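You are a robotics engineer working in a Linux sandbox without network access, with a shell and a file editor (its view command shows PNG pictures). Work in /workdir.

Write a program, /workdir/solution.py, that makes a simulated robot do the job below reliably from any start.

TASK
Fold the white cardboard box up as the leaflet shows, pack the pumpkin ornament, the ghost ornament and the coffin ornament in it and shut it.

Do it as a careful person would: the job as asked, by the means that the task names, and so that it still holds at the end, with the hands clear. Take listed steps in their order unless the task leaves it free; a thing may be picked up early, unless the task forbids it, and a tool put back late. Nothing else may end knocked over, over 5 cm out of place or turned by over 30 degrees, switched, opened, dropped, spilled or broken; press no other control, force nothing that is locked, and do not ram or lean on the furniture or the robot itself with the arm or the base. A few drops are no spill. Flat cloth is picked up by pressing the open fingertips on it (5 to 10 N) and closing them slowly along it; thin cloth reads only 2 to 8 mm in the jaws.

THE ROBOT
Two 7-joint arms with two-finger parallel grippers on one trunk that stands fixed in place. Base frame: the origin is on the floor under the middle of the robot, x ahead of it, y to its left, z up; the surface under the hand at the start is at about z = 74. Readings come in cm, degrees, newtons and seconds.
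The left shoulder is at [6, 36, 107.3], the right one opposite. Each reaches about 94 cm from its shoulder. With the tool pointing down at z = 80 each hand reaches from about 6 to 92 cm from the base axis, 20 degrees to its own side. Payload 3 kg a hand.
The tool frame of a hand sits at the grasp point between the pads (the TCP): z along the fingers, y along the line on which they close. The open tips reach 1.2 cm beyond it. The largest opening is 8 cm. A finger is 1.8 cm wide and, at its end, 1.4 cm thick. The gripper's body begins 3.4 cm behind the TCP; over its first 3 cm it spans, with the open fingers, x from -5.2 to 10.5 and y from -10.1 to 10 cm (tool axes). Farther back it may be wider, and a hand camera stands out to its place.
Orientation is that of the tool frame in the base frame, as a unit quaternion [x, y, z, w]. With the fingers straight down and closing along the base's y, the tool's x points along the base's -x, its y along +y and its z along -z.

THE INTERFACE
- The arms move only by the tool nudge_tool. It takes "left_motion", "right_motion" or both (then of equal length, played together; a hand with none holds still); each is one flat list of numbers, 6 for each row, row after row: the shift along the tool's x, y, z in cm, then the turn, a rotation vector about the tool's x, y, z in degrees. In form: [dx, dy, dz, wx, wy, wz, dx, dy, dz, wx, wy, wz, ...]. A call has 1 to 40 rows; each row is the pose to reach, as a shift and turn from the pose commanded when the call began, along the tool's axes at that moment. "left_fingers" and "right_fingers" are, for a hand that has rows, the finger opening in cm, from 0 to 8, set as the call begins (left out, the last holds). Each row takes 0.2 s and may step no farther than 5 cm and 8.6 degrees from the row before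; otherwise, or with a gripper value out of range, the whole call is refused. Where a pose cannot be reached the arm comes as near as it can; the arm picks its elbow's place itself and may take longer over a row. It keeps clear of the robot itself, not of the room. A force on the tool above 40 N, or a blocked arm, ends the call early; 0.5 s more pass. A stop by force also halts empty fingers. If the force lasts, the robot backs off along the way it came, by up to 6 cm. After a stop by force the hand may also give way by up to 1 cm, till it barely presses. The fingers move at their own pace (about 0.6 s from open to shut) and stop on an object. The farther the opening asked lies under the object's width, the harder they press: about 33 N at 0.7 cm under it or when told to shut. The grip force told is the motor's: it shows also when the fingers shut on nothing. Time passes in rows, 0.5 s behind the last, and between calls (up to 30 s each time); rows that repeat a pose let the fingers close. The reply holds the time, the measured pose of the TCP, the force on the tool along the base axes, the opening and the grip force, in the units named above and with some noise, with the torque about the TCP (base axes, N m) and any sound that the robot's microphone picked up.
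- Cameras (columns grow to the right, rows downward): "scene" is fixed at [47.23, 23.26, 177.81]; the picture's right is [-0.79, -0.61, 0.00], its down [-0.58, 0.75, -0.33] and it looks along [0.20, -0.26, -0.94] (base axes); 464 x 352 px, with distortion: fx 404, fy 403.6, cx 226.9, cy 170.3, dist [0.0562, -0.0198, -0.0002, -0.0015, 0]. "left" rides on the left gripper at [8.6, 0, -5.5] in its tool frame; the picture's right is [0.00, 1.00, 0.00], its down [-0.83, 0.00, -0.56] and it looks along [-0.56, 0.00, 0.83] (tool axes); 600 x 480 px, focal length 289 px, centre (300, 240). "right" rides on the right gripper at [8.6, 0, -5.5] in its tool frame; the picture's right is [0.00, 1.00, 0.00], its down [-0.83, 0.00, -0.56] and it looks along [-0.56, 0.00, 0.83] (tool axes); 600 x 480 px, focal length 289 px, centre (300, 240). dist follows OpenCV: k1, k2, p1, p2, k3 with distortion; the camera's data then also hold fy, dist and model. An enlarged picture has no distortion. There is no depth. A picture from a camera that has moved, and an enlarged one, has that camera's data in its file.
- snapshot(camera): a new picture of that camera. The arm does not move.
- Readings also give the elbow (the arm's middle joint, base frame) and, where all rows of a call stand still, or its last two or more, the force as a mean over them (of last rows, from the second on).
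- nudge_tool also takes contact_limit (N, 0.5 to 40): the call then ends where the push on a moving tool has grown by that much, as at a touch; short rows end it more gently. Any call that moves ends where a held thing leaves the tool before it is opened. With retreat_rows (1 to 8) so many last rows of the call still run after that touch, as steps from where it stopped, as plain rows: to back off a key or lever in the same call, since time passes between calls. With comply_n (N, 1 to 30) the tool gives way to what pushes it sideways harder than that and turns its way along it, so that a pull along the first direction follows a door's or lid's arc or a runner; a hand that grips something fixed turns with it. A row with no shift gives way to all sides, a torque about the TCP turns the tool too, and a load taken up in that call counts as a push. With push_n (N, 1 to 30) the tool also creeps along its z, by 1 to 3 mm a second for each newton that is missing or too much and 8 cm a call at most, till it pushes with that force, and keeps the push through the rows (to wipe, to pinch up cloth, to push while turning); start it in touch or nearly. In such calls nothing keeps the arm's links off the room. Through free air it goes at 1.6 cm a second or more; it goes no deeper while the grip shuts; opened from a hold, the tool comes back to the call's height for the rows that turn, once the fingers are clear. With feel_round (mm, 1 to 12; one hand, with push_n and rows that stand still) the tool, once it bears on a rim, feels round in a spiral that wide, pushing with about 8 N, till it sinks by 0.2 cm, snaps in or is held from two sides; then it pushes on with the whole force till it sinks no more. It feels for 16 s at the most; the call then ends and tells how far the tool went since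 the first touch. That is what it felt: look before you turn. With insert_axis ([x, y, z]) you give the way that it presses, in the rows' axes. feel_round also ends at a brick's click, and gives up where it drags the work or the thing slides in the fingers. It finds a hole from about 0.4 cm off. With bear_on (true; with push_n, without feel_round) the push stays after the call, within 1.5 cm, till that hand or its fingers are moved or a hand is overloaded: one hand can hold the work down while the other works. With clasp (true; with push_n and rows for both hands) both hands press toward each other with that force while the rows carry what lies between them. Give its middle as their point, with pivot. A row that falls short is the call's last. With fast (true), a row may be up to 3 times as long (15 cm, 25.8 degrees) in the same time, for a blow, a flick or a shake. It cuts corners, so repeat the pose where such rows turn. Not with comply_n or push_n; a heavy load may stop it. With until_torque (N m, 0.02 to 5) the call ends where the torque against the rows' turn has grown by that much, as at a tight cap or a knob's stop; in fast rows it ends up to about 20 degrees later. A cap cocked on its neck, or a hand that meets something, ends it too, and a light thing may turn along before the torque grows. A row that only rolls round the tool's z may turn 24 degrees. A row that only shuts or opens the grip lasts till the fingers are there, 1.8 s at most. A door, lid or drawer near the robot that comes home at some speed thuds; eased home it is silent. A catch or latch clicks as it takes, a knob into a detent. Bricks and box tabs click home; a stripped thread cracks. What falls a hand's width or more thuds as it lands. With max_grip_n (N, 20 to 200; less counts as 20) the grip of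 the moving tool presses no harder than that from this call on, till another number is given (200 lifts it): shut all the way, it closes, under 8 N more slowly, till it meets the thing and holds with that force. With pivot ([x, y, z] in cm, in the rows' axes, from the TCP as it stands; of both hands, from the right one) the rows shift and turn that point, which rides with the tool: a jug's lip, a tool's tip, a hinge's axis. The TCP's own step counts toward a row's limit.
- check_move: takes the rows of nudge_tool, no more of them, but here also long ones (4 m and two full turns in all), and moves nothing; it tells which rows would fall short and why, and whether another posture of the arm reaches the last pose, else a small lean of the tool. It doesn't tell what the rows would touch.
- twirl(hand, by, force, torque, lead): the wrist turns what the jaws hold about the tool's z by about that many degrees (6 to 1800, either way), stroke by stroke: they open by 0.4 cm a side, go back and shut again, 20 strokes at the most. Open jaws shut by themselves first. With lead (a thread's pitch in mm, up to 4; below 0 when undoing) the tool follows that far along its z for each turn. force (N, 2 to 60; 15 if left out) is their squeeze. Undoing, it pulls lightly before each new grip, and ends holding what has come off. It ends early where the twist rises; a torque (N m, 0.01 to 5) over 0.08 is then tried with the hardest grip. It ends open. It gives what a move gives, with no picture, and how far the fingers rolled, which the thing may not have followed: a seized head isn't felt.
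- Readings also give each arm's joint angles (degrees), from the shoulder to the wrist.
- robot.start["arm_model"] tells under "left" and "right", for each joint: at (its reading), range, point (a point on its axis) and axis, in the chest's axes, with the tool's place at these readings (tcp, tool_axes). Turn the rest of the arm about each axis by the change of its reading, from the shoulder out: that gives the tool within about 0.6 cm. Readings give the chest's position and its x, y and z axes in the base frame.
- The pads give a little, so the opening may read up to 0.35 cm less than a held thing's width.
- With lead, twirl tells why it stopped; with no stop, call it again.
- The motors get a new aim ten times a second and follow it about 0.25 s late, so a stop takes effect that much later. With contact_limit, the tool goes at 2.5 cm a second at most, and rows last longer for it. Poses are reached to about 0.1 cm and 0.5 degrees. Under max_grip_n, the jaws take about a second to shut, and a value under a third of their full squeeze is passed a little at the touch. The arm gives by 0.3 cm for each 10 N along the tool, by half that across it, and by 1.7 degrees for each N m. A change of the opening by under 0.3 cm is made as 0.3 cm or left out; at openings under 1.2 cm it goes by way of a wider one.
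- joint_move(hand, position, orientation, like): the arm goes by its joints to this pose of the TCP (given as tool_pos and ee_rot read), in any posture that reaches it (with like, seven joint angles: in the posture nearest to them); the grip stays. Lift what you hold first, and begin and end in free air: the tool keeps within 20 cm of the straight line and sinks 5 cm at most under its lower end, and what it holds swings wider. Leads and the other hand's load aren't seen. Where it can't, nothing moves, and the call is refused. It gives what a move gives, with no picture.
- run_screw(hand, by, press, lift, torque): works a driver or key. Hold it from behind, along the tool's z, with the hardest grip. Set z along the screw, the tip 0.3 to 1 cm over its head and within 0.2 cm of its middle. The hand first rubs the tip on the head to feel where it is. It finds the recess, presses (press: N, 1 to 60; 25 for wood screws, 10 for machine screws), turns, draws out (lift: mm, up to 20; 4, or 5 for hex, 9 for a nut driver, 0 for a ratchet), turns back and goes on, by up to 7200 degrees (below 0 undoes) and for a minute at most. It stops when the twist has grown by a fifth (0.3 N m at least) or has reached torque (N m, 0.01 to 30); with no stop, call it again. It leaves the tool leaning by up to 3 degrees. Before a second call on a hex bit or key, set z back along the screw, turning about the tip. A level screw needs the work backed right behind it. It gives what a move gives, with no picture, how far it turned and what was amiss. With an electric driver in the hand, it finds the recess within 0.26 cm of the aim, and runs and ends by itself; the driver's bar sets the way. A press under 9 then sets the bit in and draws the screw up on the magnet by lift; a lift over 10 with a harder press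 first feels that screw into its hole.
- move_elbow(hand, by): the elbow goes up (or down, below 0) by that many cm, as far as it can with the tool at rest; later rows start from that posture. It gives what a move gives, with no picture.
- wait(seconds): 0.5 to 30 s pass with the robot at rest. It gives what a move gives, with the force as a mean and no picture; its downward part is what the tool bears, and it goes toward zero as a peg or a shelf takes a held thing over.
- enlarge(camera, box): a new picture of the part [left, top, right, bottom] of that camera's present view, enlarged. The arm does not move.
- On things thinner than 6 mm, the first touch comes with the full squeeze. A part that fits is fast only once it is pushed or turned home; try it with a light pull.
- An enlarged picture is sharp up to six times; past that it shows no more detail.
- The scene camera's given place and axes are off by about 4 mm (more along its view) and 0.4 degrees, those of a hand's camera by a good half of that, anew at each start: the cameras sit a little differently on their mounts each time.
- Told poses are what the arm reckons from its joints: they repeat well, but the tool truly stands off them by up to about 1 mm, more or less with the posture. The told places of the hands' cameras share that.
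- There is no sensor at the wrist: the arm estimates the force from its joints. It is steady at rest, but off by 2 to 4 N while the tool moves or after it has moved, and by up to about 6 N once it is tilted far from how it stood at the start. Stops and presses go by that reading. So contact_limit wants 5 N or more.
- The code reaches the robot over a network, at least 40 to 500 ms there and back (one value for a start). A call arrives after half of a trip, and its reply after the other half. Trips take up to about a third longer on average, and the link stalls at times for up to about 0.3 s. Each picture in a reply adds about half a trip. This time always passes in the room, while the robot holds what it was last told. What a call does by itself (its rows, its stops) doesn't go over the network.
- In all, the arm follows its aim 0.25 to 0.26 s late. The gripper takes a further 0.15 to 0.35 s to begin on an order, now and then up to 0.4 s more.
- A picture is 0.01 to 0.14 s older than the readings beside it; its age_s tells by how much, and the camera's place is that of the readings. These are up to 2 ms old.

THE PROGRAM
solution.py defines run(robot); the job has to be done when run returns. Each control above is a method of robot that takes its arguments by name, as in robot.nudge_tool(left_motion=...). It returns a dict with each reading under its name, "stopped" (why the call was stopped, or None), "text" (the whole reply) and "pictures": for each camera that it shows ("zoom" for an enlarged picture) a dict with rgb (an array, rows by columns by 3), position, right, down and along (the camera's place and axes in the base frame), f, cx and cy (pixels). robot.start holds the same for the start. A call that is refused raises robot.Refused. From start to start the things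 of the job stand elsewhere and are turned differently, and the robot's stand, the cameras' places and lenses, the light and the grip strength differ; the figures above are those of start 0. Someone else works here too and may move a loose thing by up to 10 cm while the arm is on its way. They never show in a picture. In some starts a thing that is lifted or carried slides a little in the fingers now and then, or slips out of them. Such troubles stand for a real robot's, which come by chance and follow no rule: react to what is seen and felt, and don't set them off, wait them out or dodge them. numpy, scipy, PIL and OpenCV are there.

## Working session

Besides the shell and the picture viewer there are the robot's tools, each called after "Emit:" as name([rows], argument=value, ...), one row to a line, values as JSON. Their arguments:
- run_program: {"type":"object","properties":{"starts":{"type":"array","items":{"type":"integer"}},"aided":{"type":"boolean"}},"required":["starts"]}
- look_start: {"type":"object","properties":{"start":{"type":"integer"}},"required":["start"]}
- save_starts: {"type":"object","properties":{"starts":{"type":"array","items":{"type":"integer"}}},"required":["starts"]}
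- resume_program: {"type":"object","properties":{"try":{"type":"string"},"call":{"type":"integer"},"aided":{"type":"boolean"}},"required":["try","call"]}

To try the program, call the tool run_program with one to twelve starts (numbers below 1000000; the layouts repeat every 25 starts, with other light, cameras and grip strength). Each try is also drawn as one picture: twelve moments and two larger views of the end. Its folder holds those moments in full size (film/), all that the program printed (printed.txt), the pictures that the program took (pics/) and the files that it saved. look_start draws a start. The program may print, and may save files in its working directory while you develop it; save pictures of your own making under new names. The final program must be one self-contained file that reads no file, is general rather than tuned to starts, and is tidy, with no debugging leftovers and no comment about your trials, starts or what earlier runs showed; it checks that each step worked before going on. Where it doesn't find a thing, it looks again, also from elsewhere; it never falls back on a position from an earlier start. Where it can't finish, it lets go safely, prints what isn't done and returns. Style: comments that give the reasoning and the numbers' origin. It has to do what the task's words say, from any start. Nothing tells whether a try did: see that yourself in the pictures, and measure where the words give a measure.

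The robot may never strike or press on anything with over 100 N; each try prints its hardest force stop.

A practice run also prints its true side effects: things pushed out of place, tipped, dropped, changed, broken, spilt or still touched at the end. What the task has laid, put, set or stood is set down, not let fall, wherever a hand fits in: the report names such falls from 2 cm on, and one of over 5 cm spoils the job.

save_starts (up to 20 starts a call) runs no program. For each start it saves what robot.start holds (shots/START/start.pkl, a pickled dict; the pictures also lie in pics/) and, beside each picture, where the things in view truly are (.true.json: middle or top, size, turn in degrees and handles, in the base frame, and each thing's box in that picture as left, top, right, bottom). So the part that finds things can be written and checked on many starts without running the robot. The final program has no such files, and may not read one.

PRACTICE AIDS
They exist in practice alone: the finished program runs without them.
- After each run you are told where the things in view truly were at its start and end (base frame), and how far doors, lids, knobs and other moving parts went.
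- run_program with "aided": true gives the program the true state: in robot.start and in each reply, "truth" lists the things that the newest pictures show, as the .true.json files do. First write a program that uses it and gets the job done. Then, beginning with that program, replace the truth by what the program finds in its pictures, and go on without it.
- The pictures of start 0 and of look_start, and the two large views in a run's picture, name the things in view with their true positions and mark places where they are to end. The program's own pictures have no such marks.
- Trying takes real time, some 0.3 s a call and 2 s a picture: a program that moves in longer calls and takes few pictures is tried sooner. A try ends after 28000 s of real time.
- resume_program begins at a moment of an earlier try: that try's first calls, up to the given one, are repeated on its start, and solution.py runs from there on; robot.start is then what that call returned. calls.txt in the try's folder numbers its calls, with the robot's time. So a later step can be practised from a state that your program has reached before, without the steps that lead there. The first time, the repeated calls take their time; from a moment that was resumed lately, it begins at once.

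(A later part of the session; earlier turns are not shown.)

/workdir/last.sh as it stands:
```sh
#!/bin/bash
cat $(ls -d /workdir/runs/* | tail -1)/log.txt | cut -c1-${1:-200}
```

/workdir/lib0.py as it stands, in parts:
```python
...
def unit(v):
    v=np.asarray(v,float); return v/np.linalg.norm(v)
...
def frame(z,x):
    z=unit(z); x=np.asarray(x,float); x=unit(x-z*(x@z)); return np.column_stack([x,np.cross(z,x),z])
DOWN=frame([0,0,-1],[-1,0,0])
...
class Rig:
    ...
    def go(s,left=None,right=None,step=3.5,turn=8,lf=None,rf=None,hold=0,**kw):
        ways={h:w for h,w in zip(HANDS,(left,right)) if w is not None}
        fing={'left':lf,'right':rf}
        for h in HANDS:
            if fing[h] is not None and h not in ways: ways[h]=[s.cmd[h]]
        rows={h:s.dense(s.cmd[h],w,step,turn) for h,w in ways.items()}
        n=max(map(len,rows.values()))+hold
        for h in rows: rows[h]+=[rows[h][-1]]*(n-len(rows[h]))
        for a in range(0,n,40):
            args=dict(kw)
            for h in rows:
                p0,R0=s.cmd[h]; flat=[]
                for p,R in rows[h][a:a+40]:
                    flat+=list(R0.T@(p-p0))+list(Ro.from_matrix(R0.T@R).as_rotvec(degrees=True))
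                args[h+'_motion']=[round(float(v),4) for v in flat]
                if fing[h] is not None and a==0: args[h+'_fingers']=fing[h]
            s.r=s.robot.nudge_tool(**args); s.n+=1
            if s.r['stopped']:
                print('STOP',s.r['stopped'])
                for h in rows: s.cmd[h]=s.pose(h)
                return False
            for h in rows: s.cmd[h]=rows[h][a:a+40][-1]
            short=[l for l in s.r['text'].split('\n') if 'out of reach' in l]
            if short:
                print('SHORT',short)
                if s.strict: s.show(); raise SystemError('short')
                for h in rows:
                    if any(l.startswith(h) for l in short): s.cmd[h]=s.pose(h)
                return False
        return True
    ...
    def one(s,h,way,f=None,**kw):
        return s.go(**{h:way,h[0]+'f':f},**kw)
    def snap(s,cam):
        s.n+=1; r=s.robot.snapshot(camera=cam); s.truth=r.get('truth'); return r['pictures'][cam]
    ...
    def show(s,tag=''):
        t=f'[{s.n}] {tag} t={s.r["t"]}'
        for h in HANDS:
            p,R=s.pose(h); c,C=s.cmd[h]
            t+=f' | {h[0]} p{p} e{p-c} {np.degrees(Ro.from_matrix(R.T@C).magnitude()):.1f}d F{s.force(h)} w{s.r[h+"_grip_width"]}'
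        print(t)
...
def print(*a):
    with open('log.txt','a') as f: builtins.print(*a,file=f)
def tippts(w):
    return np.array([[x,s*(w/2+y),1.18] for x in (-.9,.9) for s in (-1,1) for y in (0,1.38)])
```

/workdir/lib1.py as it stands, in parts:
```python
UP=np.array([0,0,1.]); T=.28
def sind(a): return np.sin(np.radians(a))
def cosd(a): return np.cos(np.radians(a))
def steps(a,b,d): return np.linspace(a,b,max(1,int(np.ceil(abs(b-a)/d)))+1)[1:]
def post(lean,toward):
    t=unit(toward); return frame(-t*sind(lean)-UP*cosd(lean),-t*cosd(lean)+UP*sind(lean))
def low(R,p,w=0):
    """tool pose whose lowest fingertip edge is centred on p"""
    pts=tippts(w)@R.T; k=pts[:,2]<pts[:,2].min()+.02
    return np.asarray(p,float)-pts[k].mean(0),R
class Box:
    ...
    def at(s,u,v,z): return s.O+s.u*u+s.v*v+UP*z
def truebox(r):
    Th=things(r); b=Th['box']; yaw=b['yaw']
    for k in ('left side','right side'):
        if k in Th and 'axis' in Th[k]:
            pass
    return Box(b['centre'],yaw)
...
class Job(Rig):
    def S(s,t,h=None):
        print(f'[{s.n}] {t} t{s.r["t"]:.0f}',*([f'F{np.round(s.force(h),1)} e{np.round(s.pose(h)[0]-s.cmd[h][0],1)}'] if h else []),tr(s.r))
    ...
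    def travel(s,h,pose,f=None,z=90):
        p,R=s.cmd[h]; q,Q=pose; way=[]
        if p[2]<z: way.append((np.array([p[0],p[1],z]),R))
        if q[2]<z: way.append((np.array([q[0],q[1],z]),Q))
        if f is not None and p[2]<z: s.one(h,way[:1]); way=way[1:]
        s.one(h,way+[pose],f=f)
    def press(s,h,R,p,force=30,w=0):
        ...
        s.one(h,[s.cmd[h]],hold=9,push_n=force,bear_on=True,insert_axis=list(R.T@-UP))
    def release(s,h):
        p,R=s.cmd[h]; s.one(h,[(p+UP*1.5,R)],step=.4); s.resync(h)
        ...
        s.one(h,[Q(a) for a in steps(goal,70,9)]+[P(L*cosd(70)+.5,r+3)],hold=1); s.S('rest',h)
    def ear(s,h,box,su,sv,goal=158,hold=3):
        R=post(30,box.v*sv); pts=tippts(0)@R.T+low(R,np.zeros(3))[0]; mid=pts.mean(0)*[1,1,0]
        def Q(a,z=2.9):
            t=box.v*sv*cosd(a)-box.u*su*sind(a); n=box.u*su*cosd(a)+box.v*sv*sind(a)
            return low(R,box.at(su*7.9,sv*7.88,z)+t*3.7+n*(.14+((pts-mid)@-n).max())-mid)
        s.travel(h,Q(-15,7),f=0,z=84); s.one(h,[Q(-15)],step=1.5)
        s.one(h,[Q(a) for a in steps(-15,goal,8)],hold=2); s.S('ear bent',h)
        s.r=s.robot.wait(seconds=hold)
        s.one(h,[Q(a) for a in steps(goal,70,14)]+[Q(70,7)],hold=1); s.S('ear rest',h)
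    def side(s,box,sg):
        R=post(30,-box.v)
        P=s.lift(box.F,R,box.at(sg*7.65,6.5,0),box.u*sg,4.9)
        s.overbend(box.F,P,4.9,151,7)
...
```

```bash
cd /workdir
python3 - <<'E'
s=open('lib1.py').read()
s=s.replace('''def post(lean,toward):
    t=unit(toward); return frame(-t*sind(lean)-UP*cosd(lean),-t*cosd(lean)+UP*sind(lean))''','''def post(lean,toward,cam=1):
    t=unit(toward); return frame(-t*sind(lean)-UP*cosd(lean),cam*(-t*cosd(lean)+UP*sind(lean)))''')
s=s.replace('''        if f is not None and p[2]<z: s.one(h,way[:1]); way=way[1:]
''','''        if R[:2,0]@Q[:2,0]<0 and max(R[0,0],Q[0,0])>-.5:   # swing the camera round by the robot's side
            way.insert(int(p[2]<z),(np.array([*(p+q)[:2]/2,max(z,(p[2]+q[2])/2)]),DOWN))
        if f is not None and p[2]<z: s.one(h,way[:1]); way=way[1:]
''')
s=s.replace('''    def release(s,h):''','''    def palm(s,h,box,v,force=30):
        R=post(10,box.v*np.sign(v),-1); p=box.at(0,v,5.04)-R@[1.7,0,-3.4]
        s.travel(h,(p+UP*1.5,R),f=0)
        s.one(h,[(p+UP*.4,R)],step=.4)
        s.one(h,[s.cmd[h]],hold=10,push_n=force,bear_on=True,insert_axis=list(R.T@-UP))
    def release(s,h):''')
a=s.index("    def ear("); b=s.index("    def side(")
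s=s[:a]+'''    def ear(s,h,box,su,sv,goal=158,hold=3,log=0):
        R=post(30,box.v*sv); pts=tippts(0)@R.T+low(R,np.zeros(3))[0]; mid=pts.mean(0)*[1,1,0]
        def Q(a,z=2.6):
            t=box.v*sv*cosd(a)-box.u*su*sind(a); n=box.u*su*cosd(a)+box.v*sv*sind(a)
            return low(R,box.at(su*7.95,sv*7.88,z)+t*4.2+n*(.14+((pts-mid)@-n).max())-mid)
        s.travel(h,Q(-15,7),f=0,z=84); s.one(h,[Q(-15)],step=1.5)
        cuts=[-15,15,30,60,90,120,goal] if log else [-15,goal]
        for a0,a1 in zip(cuts,cuts[1:]):
            s.one(h,[Q(a) for a in steps(a0,a1,8)],hold=1); s.S(f'ear {a1}',h)
        s.r=s.robot.wait(seconds=hold)
        s.one(h,[Q(a) for a in steps(goal,70,14)]+[Q(70,7)],hold=1); s.S('ear rest',h)
'''+s[b:]
open('lib1.py','w').write(s)
s=open('lib0.py').read()
s=s.replace("""                print('STOP',s.r['stopped'])
""","""                print('STOP',s.r['stopped'][:90])
                if s.strict: s.show(); raise SystemError('stop')
""")
open('lib0.py','w').write(s)
E
cat > e15.py <<'E'
def run(robot):
    g=Job(robot); box=truebox(g.r); g.S('start')
    g.release(box.B); g.travel(box.B,(box.at(0,22,16),post(30,box.v)))
    g.palm(box.F,box,-5); g.S('palm',box.F); g.show()
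    box=truebox(g.r)
    g.ear(box.B,box,1,1,log=1); g.ear(box.B,box,-1,1)
    g.release(box.F); g.travel(box.B,(box.at(0,22,16),g.cmd[box.B][1])); g.travel(box.F,(box.at(0,-18,18),post(20,-box.v))); g.snap('left'); g.S('end')
E
cat lib0.py lib1.py e15.py > solution.py; sed -n 33,38p runs/024_start0/calls.txt
```

```text
33 91.4 s nudge_tool
34 98.2 s nudge_tool
35 105.8 s wait
36 109.3 s nudge_tool
37 110.2 s nudge_tool
38 112.3 s nudge_tool
```

Emit:
resume_program(try="024_start0", call=36, aided=true)

```text
start 0: the program crashed; ended at 149 s after 19 calls; force stops 0; side effects: order box right side is still touched; order box left side is still touched; picture: runs/025_start0/film.png
truly, at the start (base frame, cm): white cardboard box middle [75.0, 21.7, 74.1], turned 157.0 degrees; pumpkin ornament middle [61.0, -20.6, 75.8], turned -94.0 degrees; white cardboard box inside top [74.9, 21.5, 74.3], turned 157.0 degrees; ghost ornament middle [69.5, -21.1, 75.8], turned -94.0 degrees; coffin ornament middle [78.3, -21.7, 75.8], turned -94.0 degrees; white cardboard box right back ear middle [61.5, 16.0, 74.1], turned to 0.0 degrees (shut 90.0, open 0.0); white cardboard box right side middle [65.7, 25.7, 74.1], turned to -0.0 degrees (shut 90.0, open 0.0); white cardboard box right lid wing middle [58.3, 6.0, 74.1], turned to 0.0 degrees (shut 90.0, open 0.0); white cardboard box lid flap middle [63.0, -6.2, 74.1], turned to 0.0 degrees (shut 90.0, open 0.0); ornament board middle [69.5, -21.1, 74.4], turned -94.0 degrees; white cardboard box right front ear middle [70.0, 35.6, 74.1], turned to -0.0 degrees (shut 90.0, open 0.0); white cardboard box back wall middle [70.8, 11.9, 74.1], turned to -0.0 degrees (shut 90.0, open 0.0); white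 cardboard box lid middle [66.8, 2.7, 74.1], turned to 0.0 degrees (shut 90.0, open 0.0); white cardboard box front wall middle [79.2, 31.4, 74.1], turned to -0.0 degrees (shut 90.0, open 0.0); pumpkin lid middle [78.6, -36.5, 77.7], turned -90.0 degrees; white cardboard box wall top middle [80.3, 34.0, 74.1], turned to -0.0 degrees (shut 90.0, open 0.0)
truly, at the end (base frame, cm): white cardboard box middle [61.8, 21.6, 74.1], turned -179.0 degrees; pumpkin ornament middle [61.0, -20.6, 75.8], turned -94.0 degrees; white cardboard box inside top [61.8, 21.4, 74.3], turned -179.0 degrees; ghost ornament middle [69.5, -21.1, 75.8], turned -94.0 degrees; coffin ornament middle [78.3, -21.7, 75.8], turned -94.0 degrees; white cardboard box right back ear middle [54.3, 10.9, 76.6], turned to -0.5 degrees (shut 90.0, open 0.0); white cardboard box front wall middle [61.6, 32.2, 74.2], turned to 0.0 degrees (shut 90.0, open 0.0); white cardboard box left side middle [70.0, 21.7, 76.5], turned to 75.4 degrees (shut 90.0, open 0.0); white cardboard box right side middle [54.2, 21.5, 76.6], turned to 91.2 degrees (shut 90.0, open 0.0); white cardboard box wall top middle [61.6, 35.0, 74.2], turned to 0.0 degrees (shut 90.0, open 0.0); white cardboard box back wall middle [61.9, 11.0, 74.1], turned to 0.0 degrees (shut 90.0, open 0.0); white cardboard box left front ear middle [69.9, 32.4, 76.5], turned to -0.9 degrees (shut 90.0, open 0.0); white cardboard box right front ear middle [54.0, 32.2, 76.6], turned to -1.0 degrees (shut 90.0, open 0.0); white cardboard box left back ear middle [67.5, 13.6, 77.2], turned to 85.6 degrees (shut 90.0, open 0.0); white cardboard box inner wall middle [61.6, 37.8, 74.2], turned to 0.0 degrees (shut 90.0, open 0.0); white cardboard box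 lid middle [62.0, 0.9, 74.1], turned to -0.0 degrees (shut 90.0, open 0.0)
truly, parts that move: white cardboard box right back ear turns from 90 (shut) to 0 (open) degrees: 0 at the start, -0.5 to 0 on the way, -0.5 at the end; white cardboard box right side turns from 90 (shut) to 0 (open) degrees: -0 at the start, -0 to 91.3 on the way, 91.2 at the end; white cardboard box right lid wing turns from 90 (shut) to 0 (open) degrees: 0 at the start, 0 to 0 on the way, 0 at the end; white cardboard box lid flap turns from 90 (shut) to 0 (open) degrees: 0 at the start, 0 to 0 on the way, 0 at the end; white cardboard box right front ear turns from 90 (shut) to 0 (open) degrees: -0 at the start, -1 to -0 on the way, -1 at the end; white cardboard box back wall turns from 90 (shut) to 0 (open) degrees: -0 at the start, -0 to -0 on the way, 0 at the end; white cardboard box lid turns from 90 (shut) to 0 (open) degrees: 0 at the start, 0 to 0.2 on the way, -0 at the end; white cardboard box front wall turns from 90 (shut) to 0 (open) degrees: -0 at the start, -0 to -0 on the way, 0 at the end
Traceback (most recent call last):
  File "solution.py", line 203, in run
    g.ear(box.B,box,1,1,log=1); g.ear(box.B,box,-1,1)
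                                ~~~~~^^^^^^^^^^^^^^^^
  File "solution.py", line 181, in ear
    s.travel(h,Q(-15,7),f=0,z=84); s.one(h,[Q(-15)],step=1.5)
    ~~~~~~~~^^^^^^^^^^^^^^^^^^^^^
  File "solution.py", line 138, in travel
    s.one(h,way+[pose],f=f)
    ~~~~~^^^^^^^^^^^^^^^^^^
  File "solution.py", line 59, in one
    return s.go(**{h:way,h[0]+'f':f},**kw)
           ~~~~^^^^^^^^^^^^^^^^^^^^^^^^^^^
  File "solution.py", line 52, in go
    if s.strict: s.show(); raise SystemError('short')
                           ^^^^^^^^^^^^^^^^^^^^^^^^^^
SystemError: short
```

```bash
cd /workdir; ./last.sh 200
```

```text
[0] start t109 box[61.8,21.6,74.1]y-179t0 rfe=-1 RS=84 LS=82
[7] palm t126 F[ 1.3 -0.7 30.7] e[ 0.5  0.1 -0.6] box[61.7,21.5,74.1]y-180t0 RS=91 LS=76
[7]  t=126.3 | l p[62.21 24.43 75.75] e[ 0.46  0.09 -0.64] 1.0d F[ 1.3 -0.7 30.7] w0.0 | r p[62.24 -0.21 89.98] e[ 0.06  0.19 -0.02] 1.0d F[-0.7 -1.6  0.1] w0.0
[10] ear 15 t132 F[ 0.9  0.5 -1.1] e[-0.1 -0.  -0.3] lbe=22
[11] ear 30 t133 F[ 1.3 -1.2  0.2] e[-0.   0.  -0.3] lbe=34
[12] ear 60 t135 F[-1.  -1.2  0. ] e[-0.  -0.  -0.3] lbe=61
[13] ear 90 t136 F[-0.2 -1.   0. ] e[-0.  -0.  -0.4] lbe=89
[14] ear 120 t139 F[-0.7 -2.5 -0.9] e[-0.   0.  -0.3] lbe=115
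[15] ear 158 t141 F[-0.1 -1.1 -0.4] e[ 0.  -0.  -0.3] box[61.8,21.6,74.1]y-179t0 lbe=150
[16] ear rest t147 F[-0.4  0.1 -0.5] e[ 0.   0.1 -0.3] lbe=86
SHORT ['right hand out of reach, approached as far as the arm can: row 4 (row 4: the arm would meet the other arm; short by 3.0 cm and 0.0 degrees)']
[18]  t=149.3 | l p[62.25 24.44 75.75] e[ 0.5   0.1  -0.64] 1.0d F[ 2.1 -0.9 30.6] w0.0 | r p[57.15  9.84 83.84] e[6.1  0.43 1.37] 1.0d F[-0.5  0.  -0.3] w0.0
```

```bash
cd /workdir && ls && cat lib0.py lib1.py
```

```text
check.py
e1.py
e10.py
e11.py
e12.py
e13.py
e14.py
e15.py
e2.py
e3.py
e4.py
e5.py
e6.py
e7.py
e8.py
e9.py
geo.py
last.sh
lib0.py
lib1.py
log.txt
mont.py
o1.py
o2.py
ortho.py
pics
runs
shots
solution.py
start0
v
import numpy as np, json, pickle, time
from scipy.spatial.transform import Rotation as Ro
np.set_printoptions(precision=2,suppress=True,linewidth=160)
def unit(v):
    v=np.asarray(v,float); return v/np.linalg.norm(v)
def rot(axis,deg): return Ro.from_rotvec(unit(axis)*deg,degrees=True).as_matrix()
def frame(z,x):
    z=unit(z); x=np.asarray(x,float); x=unit(x-z*(x@z)); return np.column_stack([x,np.cross(z,x),z])
DOWN=frame([0,0,-1],[-1,0,0])
HANDS=('left','right')
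class Rig:
    strict=True
    def __init__(s,robot):
        s.robot=robot; s.r=robot.start; s.cmd={}; s.n=0
        for h in HANDS: s.cmd[h]=s.pose(h)
    def pose(s,h): return np.array(s.r[h+'_tool_pos'],float),Ro.from_quat(s.r[h+'_ee_rot']).as_matrix()
    def force(s,h): return np.array(s.r[h+'_force'])
    def dense(s,start,way,step,turn):
        out=[];p0,R0=start
        for p,R in way:
            p=np.asarray(p,float); rv=Ro.from_matrix(R0.T@R).as_rotvec(degrees=True)
            n=max(1,int(np.ceil(max(np.linalg.norm(p-p0)/step,np.linalg.norm(rv)/turn)-1e-6)))
            for i in range(1,n+1): out.append((p0+(p-p0)*i/n,R0@Ro.from_rotvec(rv*i/n,degrees=True).as_matrix()))
            p0,R0=p,R
        return out
    def go(s,left=None,right=None,step=3.5,turn=8,lf=None,rf=None,hold=0,**kw):
        ways={h:w for h,w in zip(HANDS,(left,right)) if w is not None}
        fing={'left':lf,'right':rf}
        for h in HANDS:
            if fing[h] is not None and h not in ways: ways[h]=[s.cmd[h]]
        rows={h:s.dense(s.cmd[h],w,step,turn) for h,w in ways.items()}
        n=max(map(len,rows.values()))+hold
        for h in rows: rows[h]+=[rows[h][-1]]*(n-len(rows[h]))
        for a in range(0,n,40):
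            args=dict(kw)
            for h in rows:
                p0,R0=s.cmd[h]; flat=[]
                for p,R in rows[h][a:a+40]:
                    flat+=list(R0.T@(p-p0))+list(Ro.from_matrix(R0.T@R).as_rotvec(degrees=True))
                args[h+'_motion']=[round(float(v),4) for v in flat]
                if fing[h] is not None and a==0: args[h+'_fingers']=fing[h]
            s.r=s.robot.nudge_tool(**args); s.n+=1
            if s.r['stopped']:
                print('STOP',s.r['stopped'][:90])
                if s.strict: s.show(); raise SystemError('stop')
                for h in rows: s.cmd[h]=s.pose(h)
                return False
            for h in rows: s.cmd[h]=rows[h][a:a+40][-1]
            short=[l for l in s.r['text'].split('\n') if 'out of reach' in l]
            if short:
                print('SHORT',short)
                if s.strict: s.show(); raise SystemError('short')
                for h in rows:
                    if any(l.startswith(h) for l in short): s.cmd[h]=s.pose(h)
                return False
        return True
    def sync(s,h): s.cmd[h]=s.pose(h)
    def one(s,h,way,f=None,**kw):
        return s.go(**{h:way,h[0]+'f':f},**kw)
    def snap(s,cam):
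        s.n+=1; r=s.robot.snapshot(camera=cam); s.truth=r.get('truth'); return r['pictures'][cam]
    def zoom(s,cam,box):
        s.n+=1; r=s.robot.enlarge(camera=cam,box=[int(v) for v in box]); s.truth=r.get('truth'); return r['pictures']['zoom']
    def show(s,tag=''):
        t=f'[{s.n}] {tag} t={s.r["t"]}'
        for h in HANDS:
            p,R=s.pose(h); c,C=s.cmd[h]
            t+=f' | {h[0]} p{p} e{p-c} {np.degrees(Ro.from_matrix(R.T@C).magnitude()):.1f}d F{s.force(h)} w{s.r[h+"_grip_width"]}'
        print(t)
def project(pic,P):
    d=np.asarray(P,float)-pic['position']; z=d@pic['along']; x=d@pic['right']/z; y=d@pic['down']/z
    if 'dist' in pic and pic['dist'] is not None:
        k1,k2,p1,p2,k3=pic['dist']; r2=x*x+y*y; g=1+k1*r2+k2*r2**2+k3*r2**3
        x,y=x*g+2*p1*x*y+p2*(r2+2*x*x),y*g+p1*(r2+2*y*y)+2*p2*x*y
    return np.stack([pic['cx']+pic['f']*x,pic['cy']+pic.get('fy',pic['f'])*y],-1)
def loadpic(f):
    from PIL import Image
    d=json.load(open(f[:-4]+'.json'))
    for k in ('position','right','down','along'): d[k]=np.array(d[k])
    d['rgb']=np.array(Image.open(f).convert('RGB')); return d
SH={'right back ear':'rbe','left back ear':'lbe','right front ear':'rfe','left front ear':'lfe','right side':'RS','left side':'LS','right lid wing':'rw','left lid wing':'lw','lid flap':'flap','back wall':'BW','front wall':'FW','lid':'lid','wall top':'top','inner wall':'IW'}
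def things(r):
    t=r.get('truth') or []
    if isinstance(t,dict): t=t.get('things',[])
    return {x['name'].replace('white cardboard box ','').replace('white cardboard box','box'):x for x in t}
LAST={}
def tr(r):
    T=things(r); b=T.get('box'); out=[]
    if b and LAST.get('box')!=(b['centre'],b['yaw'],b['tilt']):
        LAST['box']=(b['centre'],b['yaw'],b['tilt']); out.append(f"box{b['centre']}y{b['yaw']:.0f}t{b['tilt']}".replace(' ',''))
    for k,v in SH.items():
        if k in T and abs(T[k]['now']-LAST.get(k,0))>.9: LAST[k]=T[k]['now']; out.append(f"{v}={T[k]['now']:.0f}")
    return ' '.join(out)
def boxframe(r):
    T=things(r); b=T['box']; a=np.radians(b['yaw'])
    return np.array([b['centre'][0],b['centre'][1],74.0]),rot([0,0,1],b['yaw'])
import builtins
def print(*a):
    with open('log.txt','a') as f: builtins.print(*a,file=f)
def tippts(w):
    return np.array([[x,s*(w/2+y),1.18] for x in (-.9,.9) for s in (-1,1) for y in (0,1.38)])
UP=np.array([0,0,1.]); T=.28
def sind(a): return np.sin(np.radians(a))
def cosd(a): return np.cos(np.radians(a))
def steps(a,b,d): return np.linspace(a,b,max(1,int(np.ceil(abs(b-a)/d)))+1)[1:]
def post(lean,toward,cam=1):
    t=unit(toward); return frame(-t*sind(lean)-UP*cosd(lean),cam*(-t*cosd(lean)+UP*sind(lean)))
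def low(R,p,w=0):
    """tool pose whose lowest fingertip edge is centred on p"""
    pts=tippts(w)@R.T; k=pts[:,2]<pts[:,2].min()+.02
    return np.asarray(p,float)-pts[k].mean(0),R
class Box:
    """u across the box (away from the robot), v toward the lid"""
    def __init__(s,O,yaw):
        s.O=np.array([O[0],O[1],74.]); s.yaw=yaw; s.v=np.array([-sind(yaw),cosd(yaw),0]); s.u=np.cross(s.v,UP)
        s.m=1 if s.u[0]>0 else -1; s.u=s.u*s.m
        s.F,s.B=('right','left') if s.m>0 else ('left','right')
    def at(s,u,v,z): return s.O+s.u*u+s.v*v+UP*z
def truebox(r):
    Th=things(r); b=Th['box']; yaw=b['yaw']
    for k in ('left side','right side'):
        if k in Th and 'axis' in Th[k]:
            pass
    return Box(b['centre'],yaw)
PARK={'left':(np.array([45,45,104.]),DOWN),'right':(np.array([45,-30,104.]),DOWN)}
class Job(Rig):
    def S(s,t,h=None):
        print(f'[{s.n}] {t} t{s.r["t"]:.0f}',*([f'F{np.round(s.force(h),1)} e{np.round(s.pose(h)[0]-s.cmd[h][0],1)}'] if h else []),tr(s.r))
    def resync(s,h):
        s.one(h,[s.cmd[h]],hold=1); s.cmd[h]=(s.pose(h)[0],s.cmd[h][1])
    def travel(s,h,pose,f=None,z=90):
        p,R=s.cmd[h]; q,Q=pose; way=[]
        if p[2]<z: way.append((np.array([p[0],p[1],z]),R))
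        if q[2]<z: way.append((np.array([q[0],q[1],z]),Q))
        if R[:2,0]@Q[:2,0]<0 and max(R[0,0],Q[0,0])>-.5:   # swing the camera round by the robot's side
            way.insert(int(p[2]<z),(np.array([*(p+q)[:2]/2,max(z,(p[2]+q[2])/2)]),DOWN))
        if f is not None and p[2]<z: s.one(h,way[:1]); way=way[1:]
        s.one(h,way+[pose],f=f)
    def press(s,h,R,p,force=30,w=0):
        s.travel(h,low(R,p+UP*1.2,w),f=w)
        s.one(h,[low(R,p+UP*.25,w)],step=.4)
        s.one(h,[s.cmd[h]],hold=9,push_n=force,bear_on=True,insert_axis=list(R.T@-UP))
    def palm(s,h,box,v,force=30):
        R=post(10,box.v*np.sign(v),-1); p=box.at(0,v,5.04)-R@[1.7,0,-3.4]
        s.travel(h,(p+UP*1.5,R),f=0)
        s.one(h,[(p+UP*.4,R)],step=.4)
        s.one(h,[s.cmd[h]],hold=10,push_n=force,bear_on=True,insert_axis=list(R.T@-UP))
    def release(s,h):
        p,R=s.cmd[h]; s.one(h,[(p+UP*1.5,R)],step=.4); s.resync(h)
    def lift(s,h,R,H,d,L,end=45,lag=.33):
        """friction lift of a flat panel: H on the mat under the hinge, d outward, L panel length"""
        H=np.array(H,float); pts=tippts(0)@R.T; b=(pts@-d).max()-low(R,np.zeros(3))[0]@d
        P=lambda x,z: low(R,H+d*(x+b)+UP*z)
        s.travel(h,P(L+1,1.),f=0)
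        s.one(h,[P(L+1,-.2)],step=.25,hold=1)
        H[2]+=s.pose(h)[0][2]-P(0,0)[0][2]; bite=.45
        for i in range(3):
            s.one(h,[P(L+.6,0)][i:]+[P(L-bite,0)],step=.22,hold=1)
            got=(s.pose(h)[0]-s.cmd[h][0])@d
            if got>lag-.05: break
            bite+=min(.45,(lag-got)*1.6)
        s.S(f'pushed z{H[2]:.2f} bite{bite:.2f} lag{got:.2f}',h)
        r=lambda a:L-bite-.15*min(1,a/15)
        s.one(h,[P(r(a)*cosd(a),(L-.3)*sind(a)) for a in steps(0,end,14/L)],hold=1); s.S('lifted',h)
        s.one(h,[P(L+2,L*sind(end))],step=.6); s.S('off',h)
        return P
    def overbend(s,h,P,L,goal,hold,start=10):
        r=L-1.1
        def Q(a):
            if a<=90: return P(L*cosd(a)+.14*sind(a),max(.3,L*sind(a)-.95))
            return P(r*cosd(a)+.14*sind(a),.14+r*sind(a)-.14*cosd(a))
        s.one(h,[P(L+1,max(.3,L*sind(start)-.95)),Q(start)],step=1)
        s.one(h,[Q(a) for a in steps(start,goal,5)],hold=2); s.S('bent',h)
        s.r=s.robot.wait(seconds=hold); s.S('held',h)
        s.one(h,[Q(a) for a in steps(goal,70,9)]+[P(L*cosd(70)+.5,r+3)],hold=1); s.S('rest',h)
    def ear(s,h,box,su,sv,goal=158,hold=3,log=0):
        R=post(30,box.v*sv); pts=tippts(0)@R.T+low(R,np.zeros(3))[0]; mid=pts.mean(0)*[1,1,0]
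        def Q(a,z=2.6):
            t=box.v*sv*cosd(a)-box.u*su*sind(a); n=box.u*su*cosd(a)+box.v*sv*sind(a)
            return low(R,box.at(su*7.95,sv*7.88,z)+t*4.2+n*(.14+((pts-mid)@-n).max())-mid)
        s.travel(h,Q(-15,7),f=0,z=84); s.one(h,[Q(-15)],step=1.5)
        cuts=[-15,15,30,60,90,120,goal] if log else [-15,goal]
        for a0,a1 in zip(cuts,cuts[1:]):
            s.one(h,[Q(a) for a in steps(a0,a1,8)],hold=1); s.S(f'ear {a1}',h)
        s.r=s.robot.wait(seconds=hold)
        s.one(h,[Q(a) for a in steps(goal,70,14)]+[Q(70,7)],hold=1); s.S('ear rest',h)
    def side(s,box,sg):
        R=post(30,-box.v)
        P=s.lift(box.F,R,box.at(sg*7.65,6.5,0),box.u*sg,4.9)
        s.overbend(box.F,P,4.9,151,7)
    def carry(s,h,box,sg,goal):
        R=post(0,-box.v); p=box.at(sg*7.65,5,3.7)
        s.travel(h,(p+UP*3.5,R),f=4); s.one(h,[(p,R)],step=1)
        s.one(h,[(p,R)],f=0,hold=4); s.S('pinched',h); print(s.r[h+'_grip_width'],s.r[h+'_grasp_force'])
        Q=rot(UP,goal.yaw-box.yaw); q=goal.O+Q@(p-box.O)
        s.one(h,[(p+UP*.3,R),(q+UP*.3,Q@R),(q,Q@R)],step=1.2,turn=4,hold=1); s.S('carried',h)
        s.one(h,[s.cmd[h]],f=4,hold=3); s.one(h,[(q+UP*5,Q@R)]); s.S('let go',h)
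```

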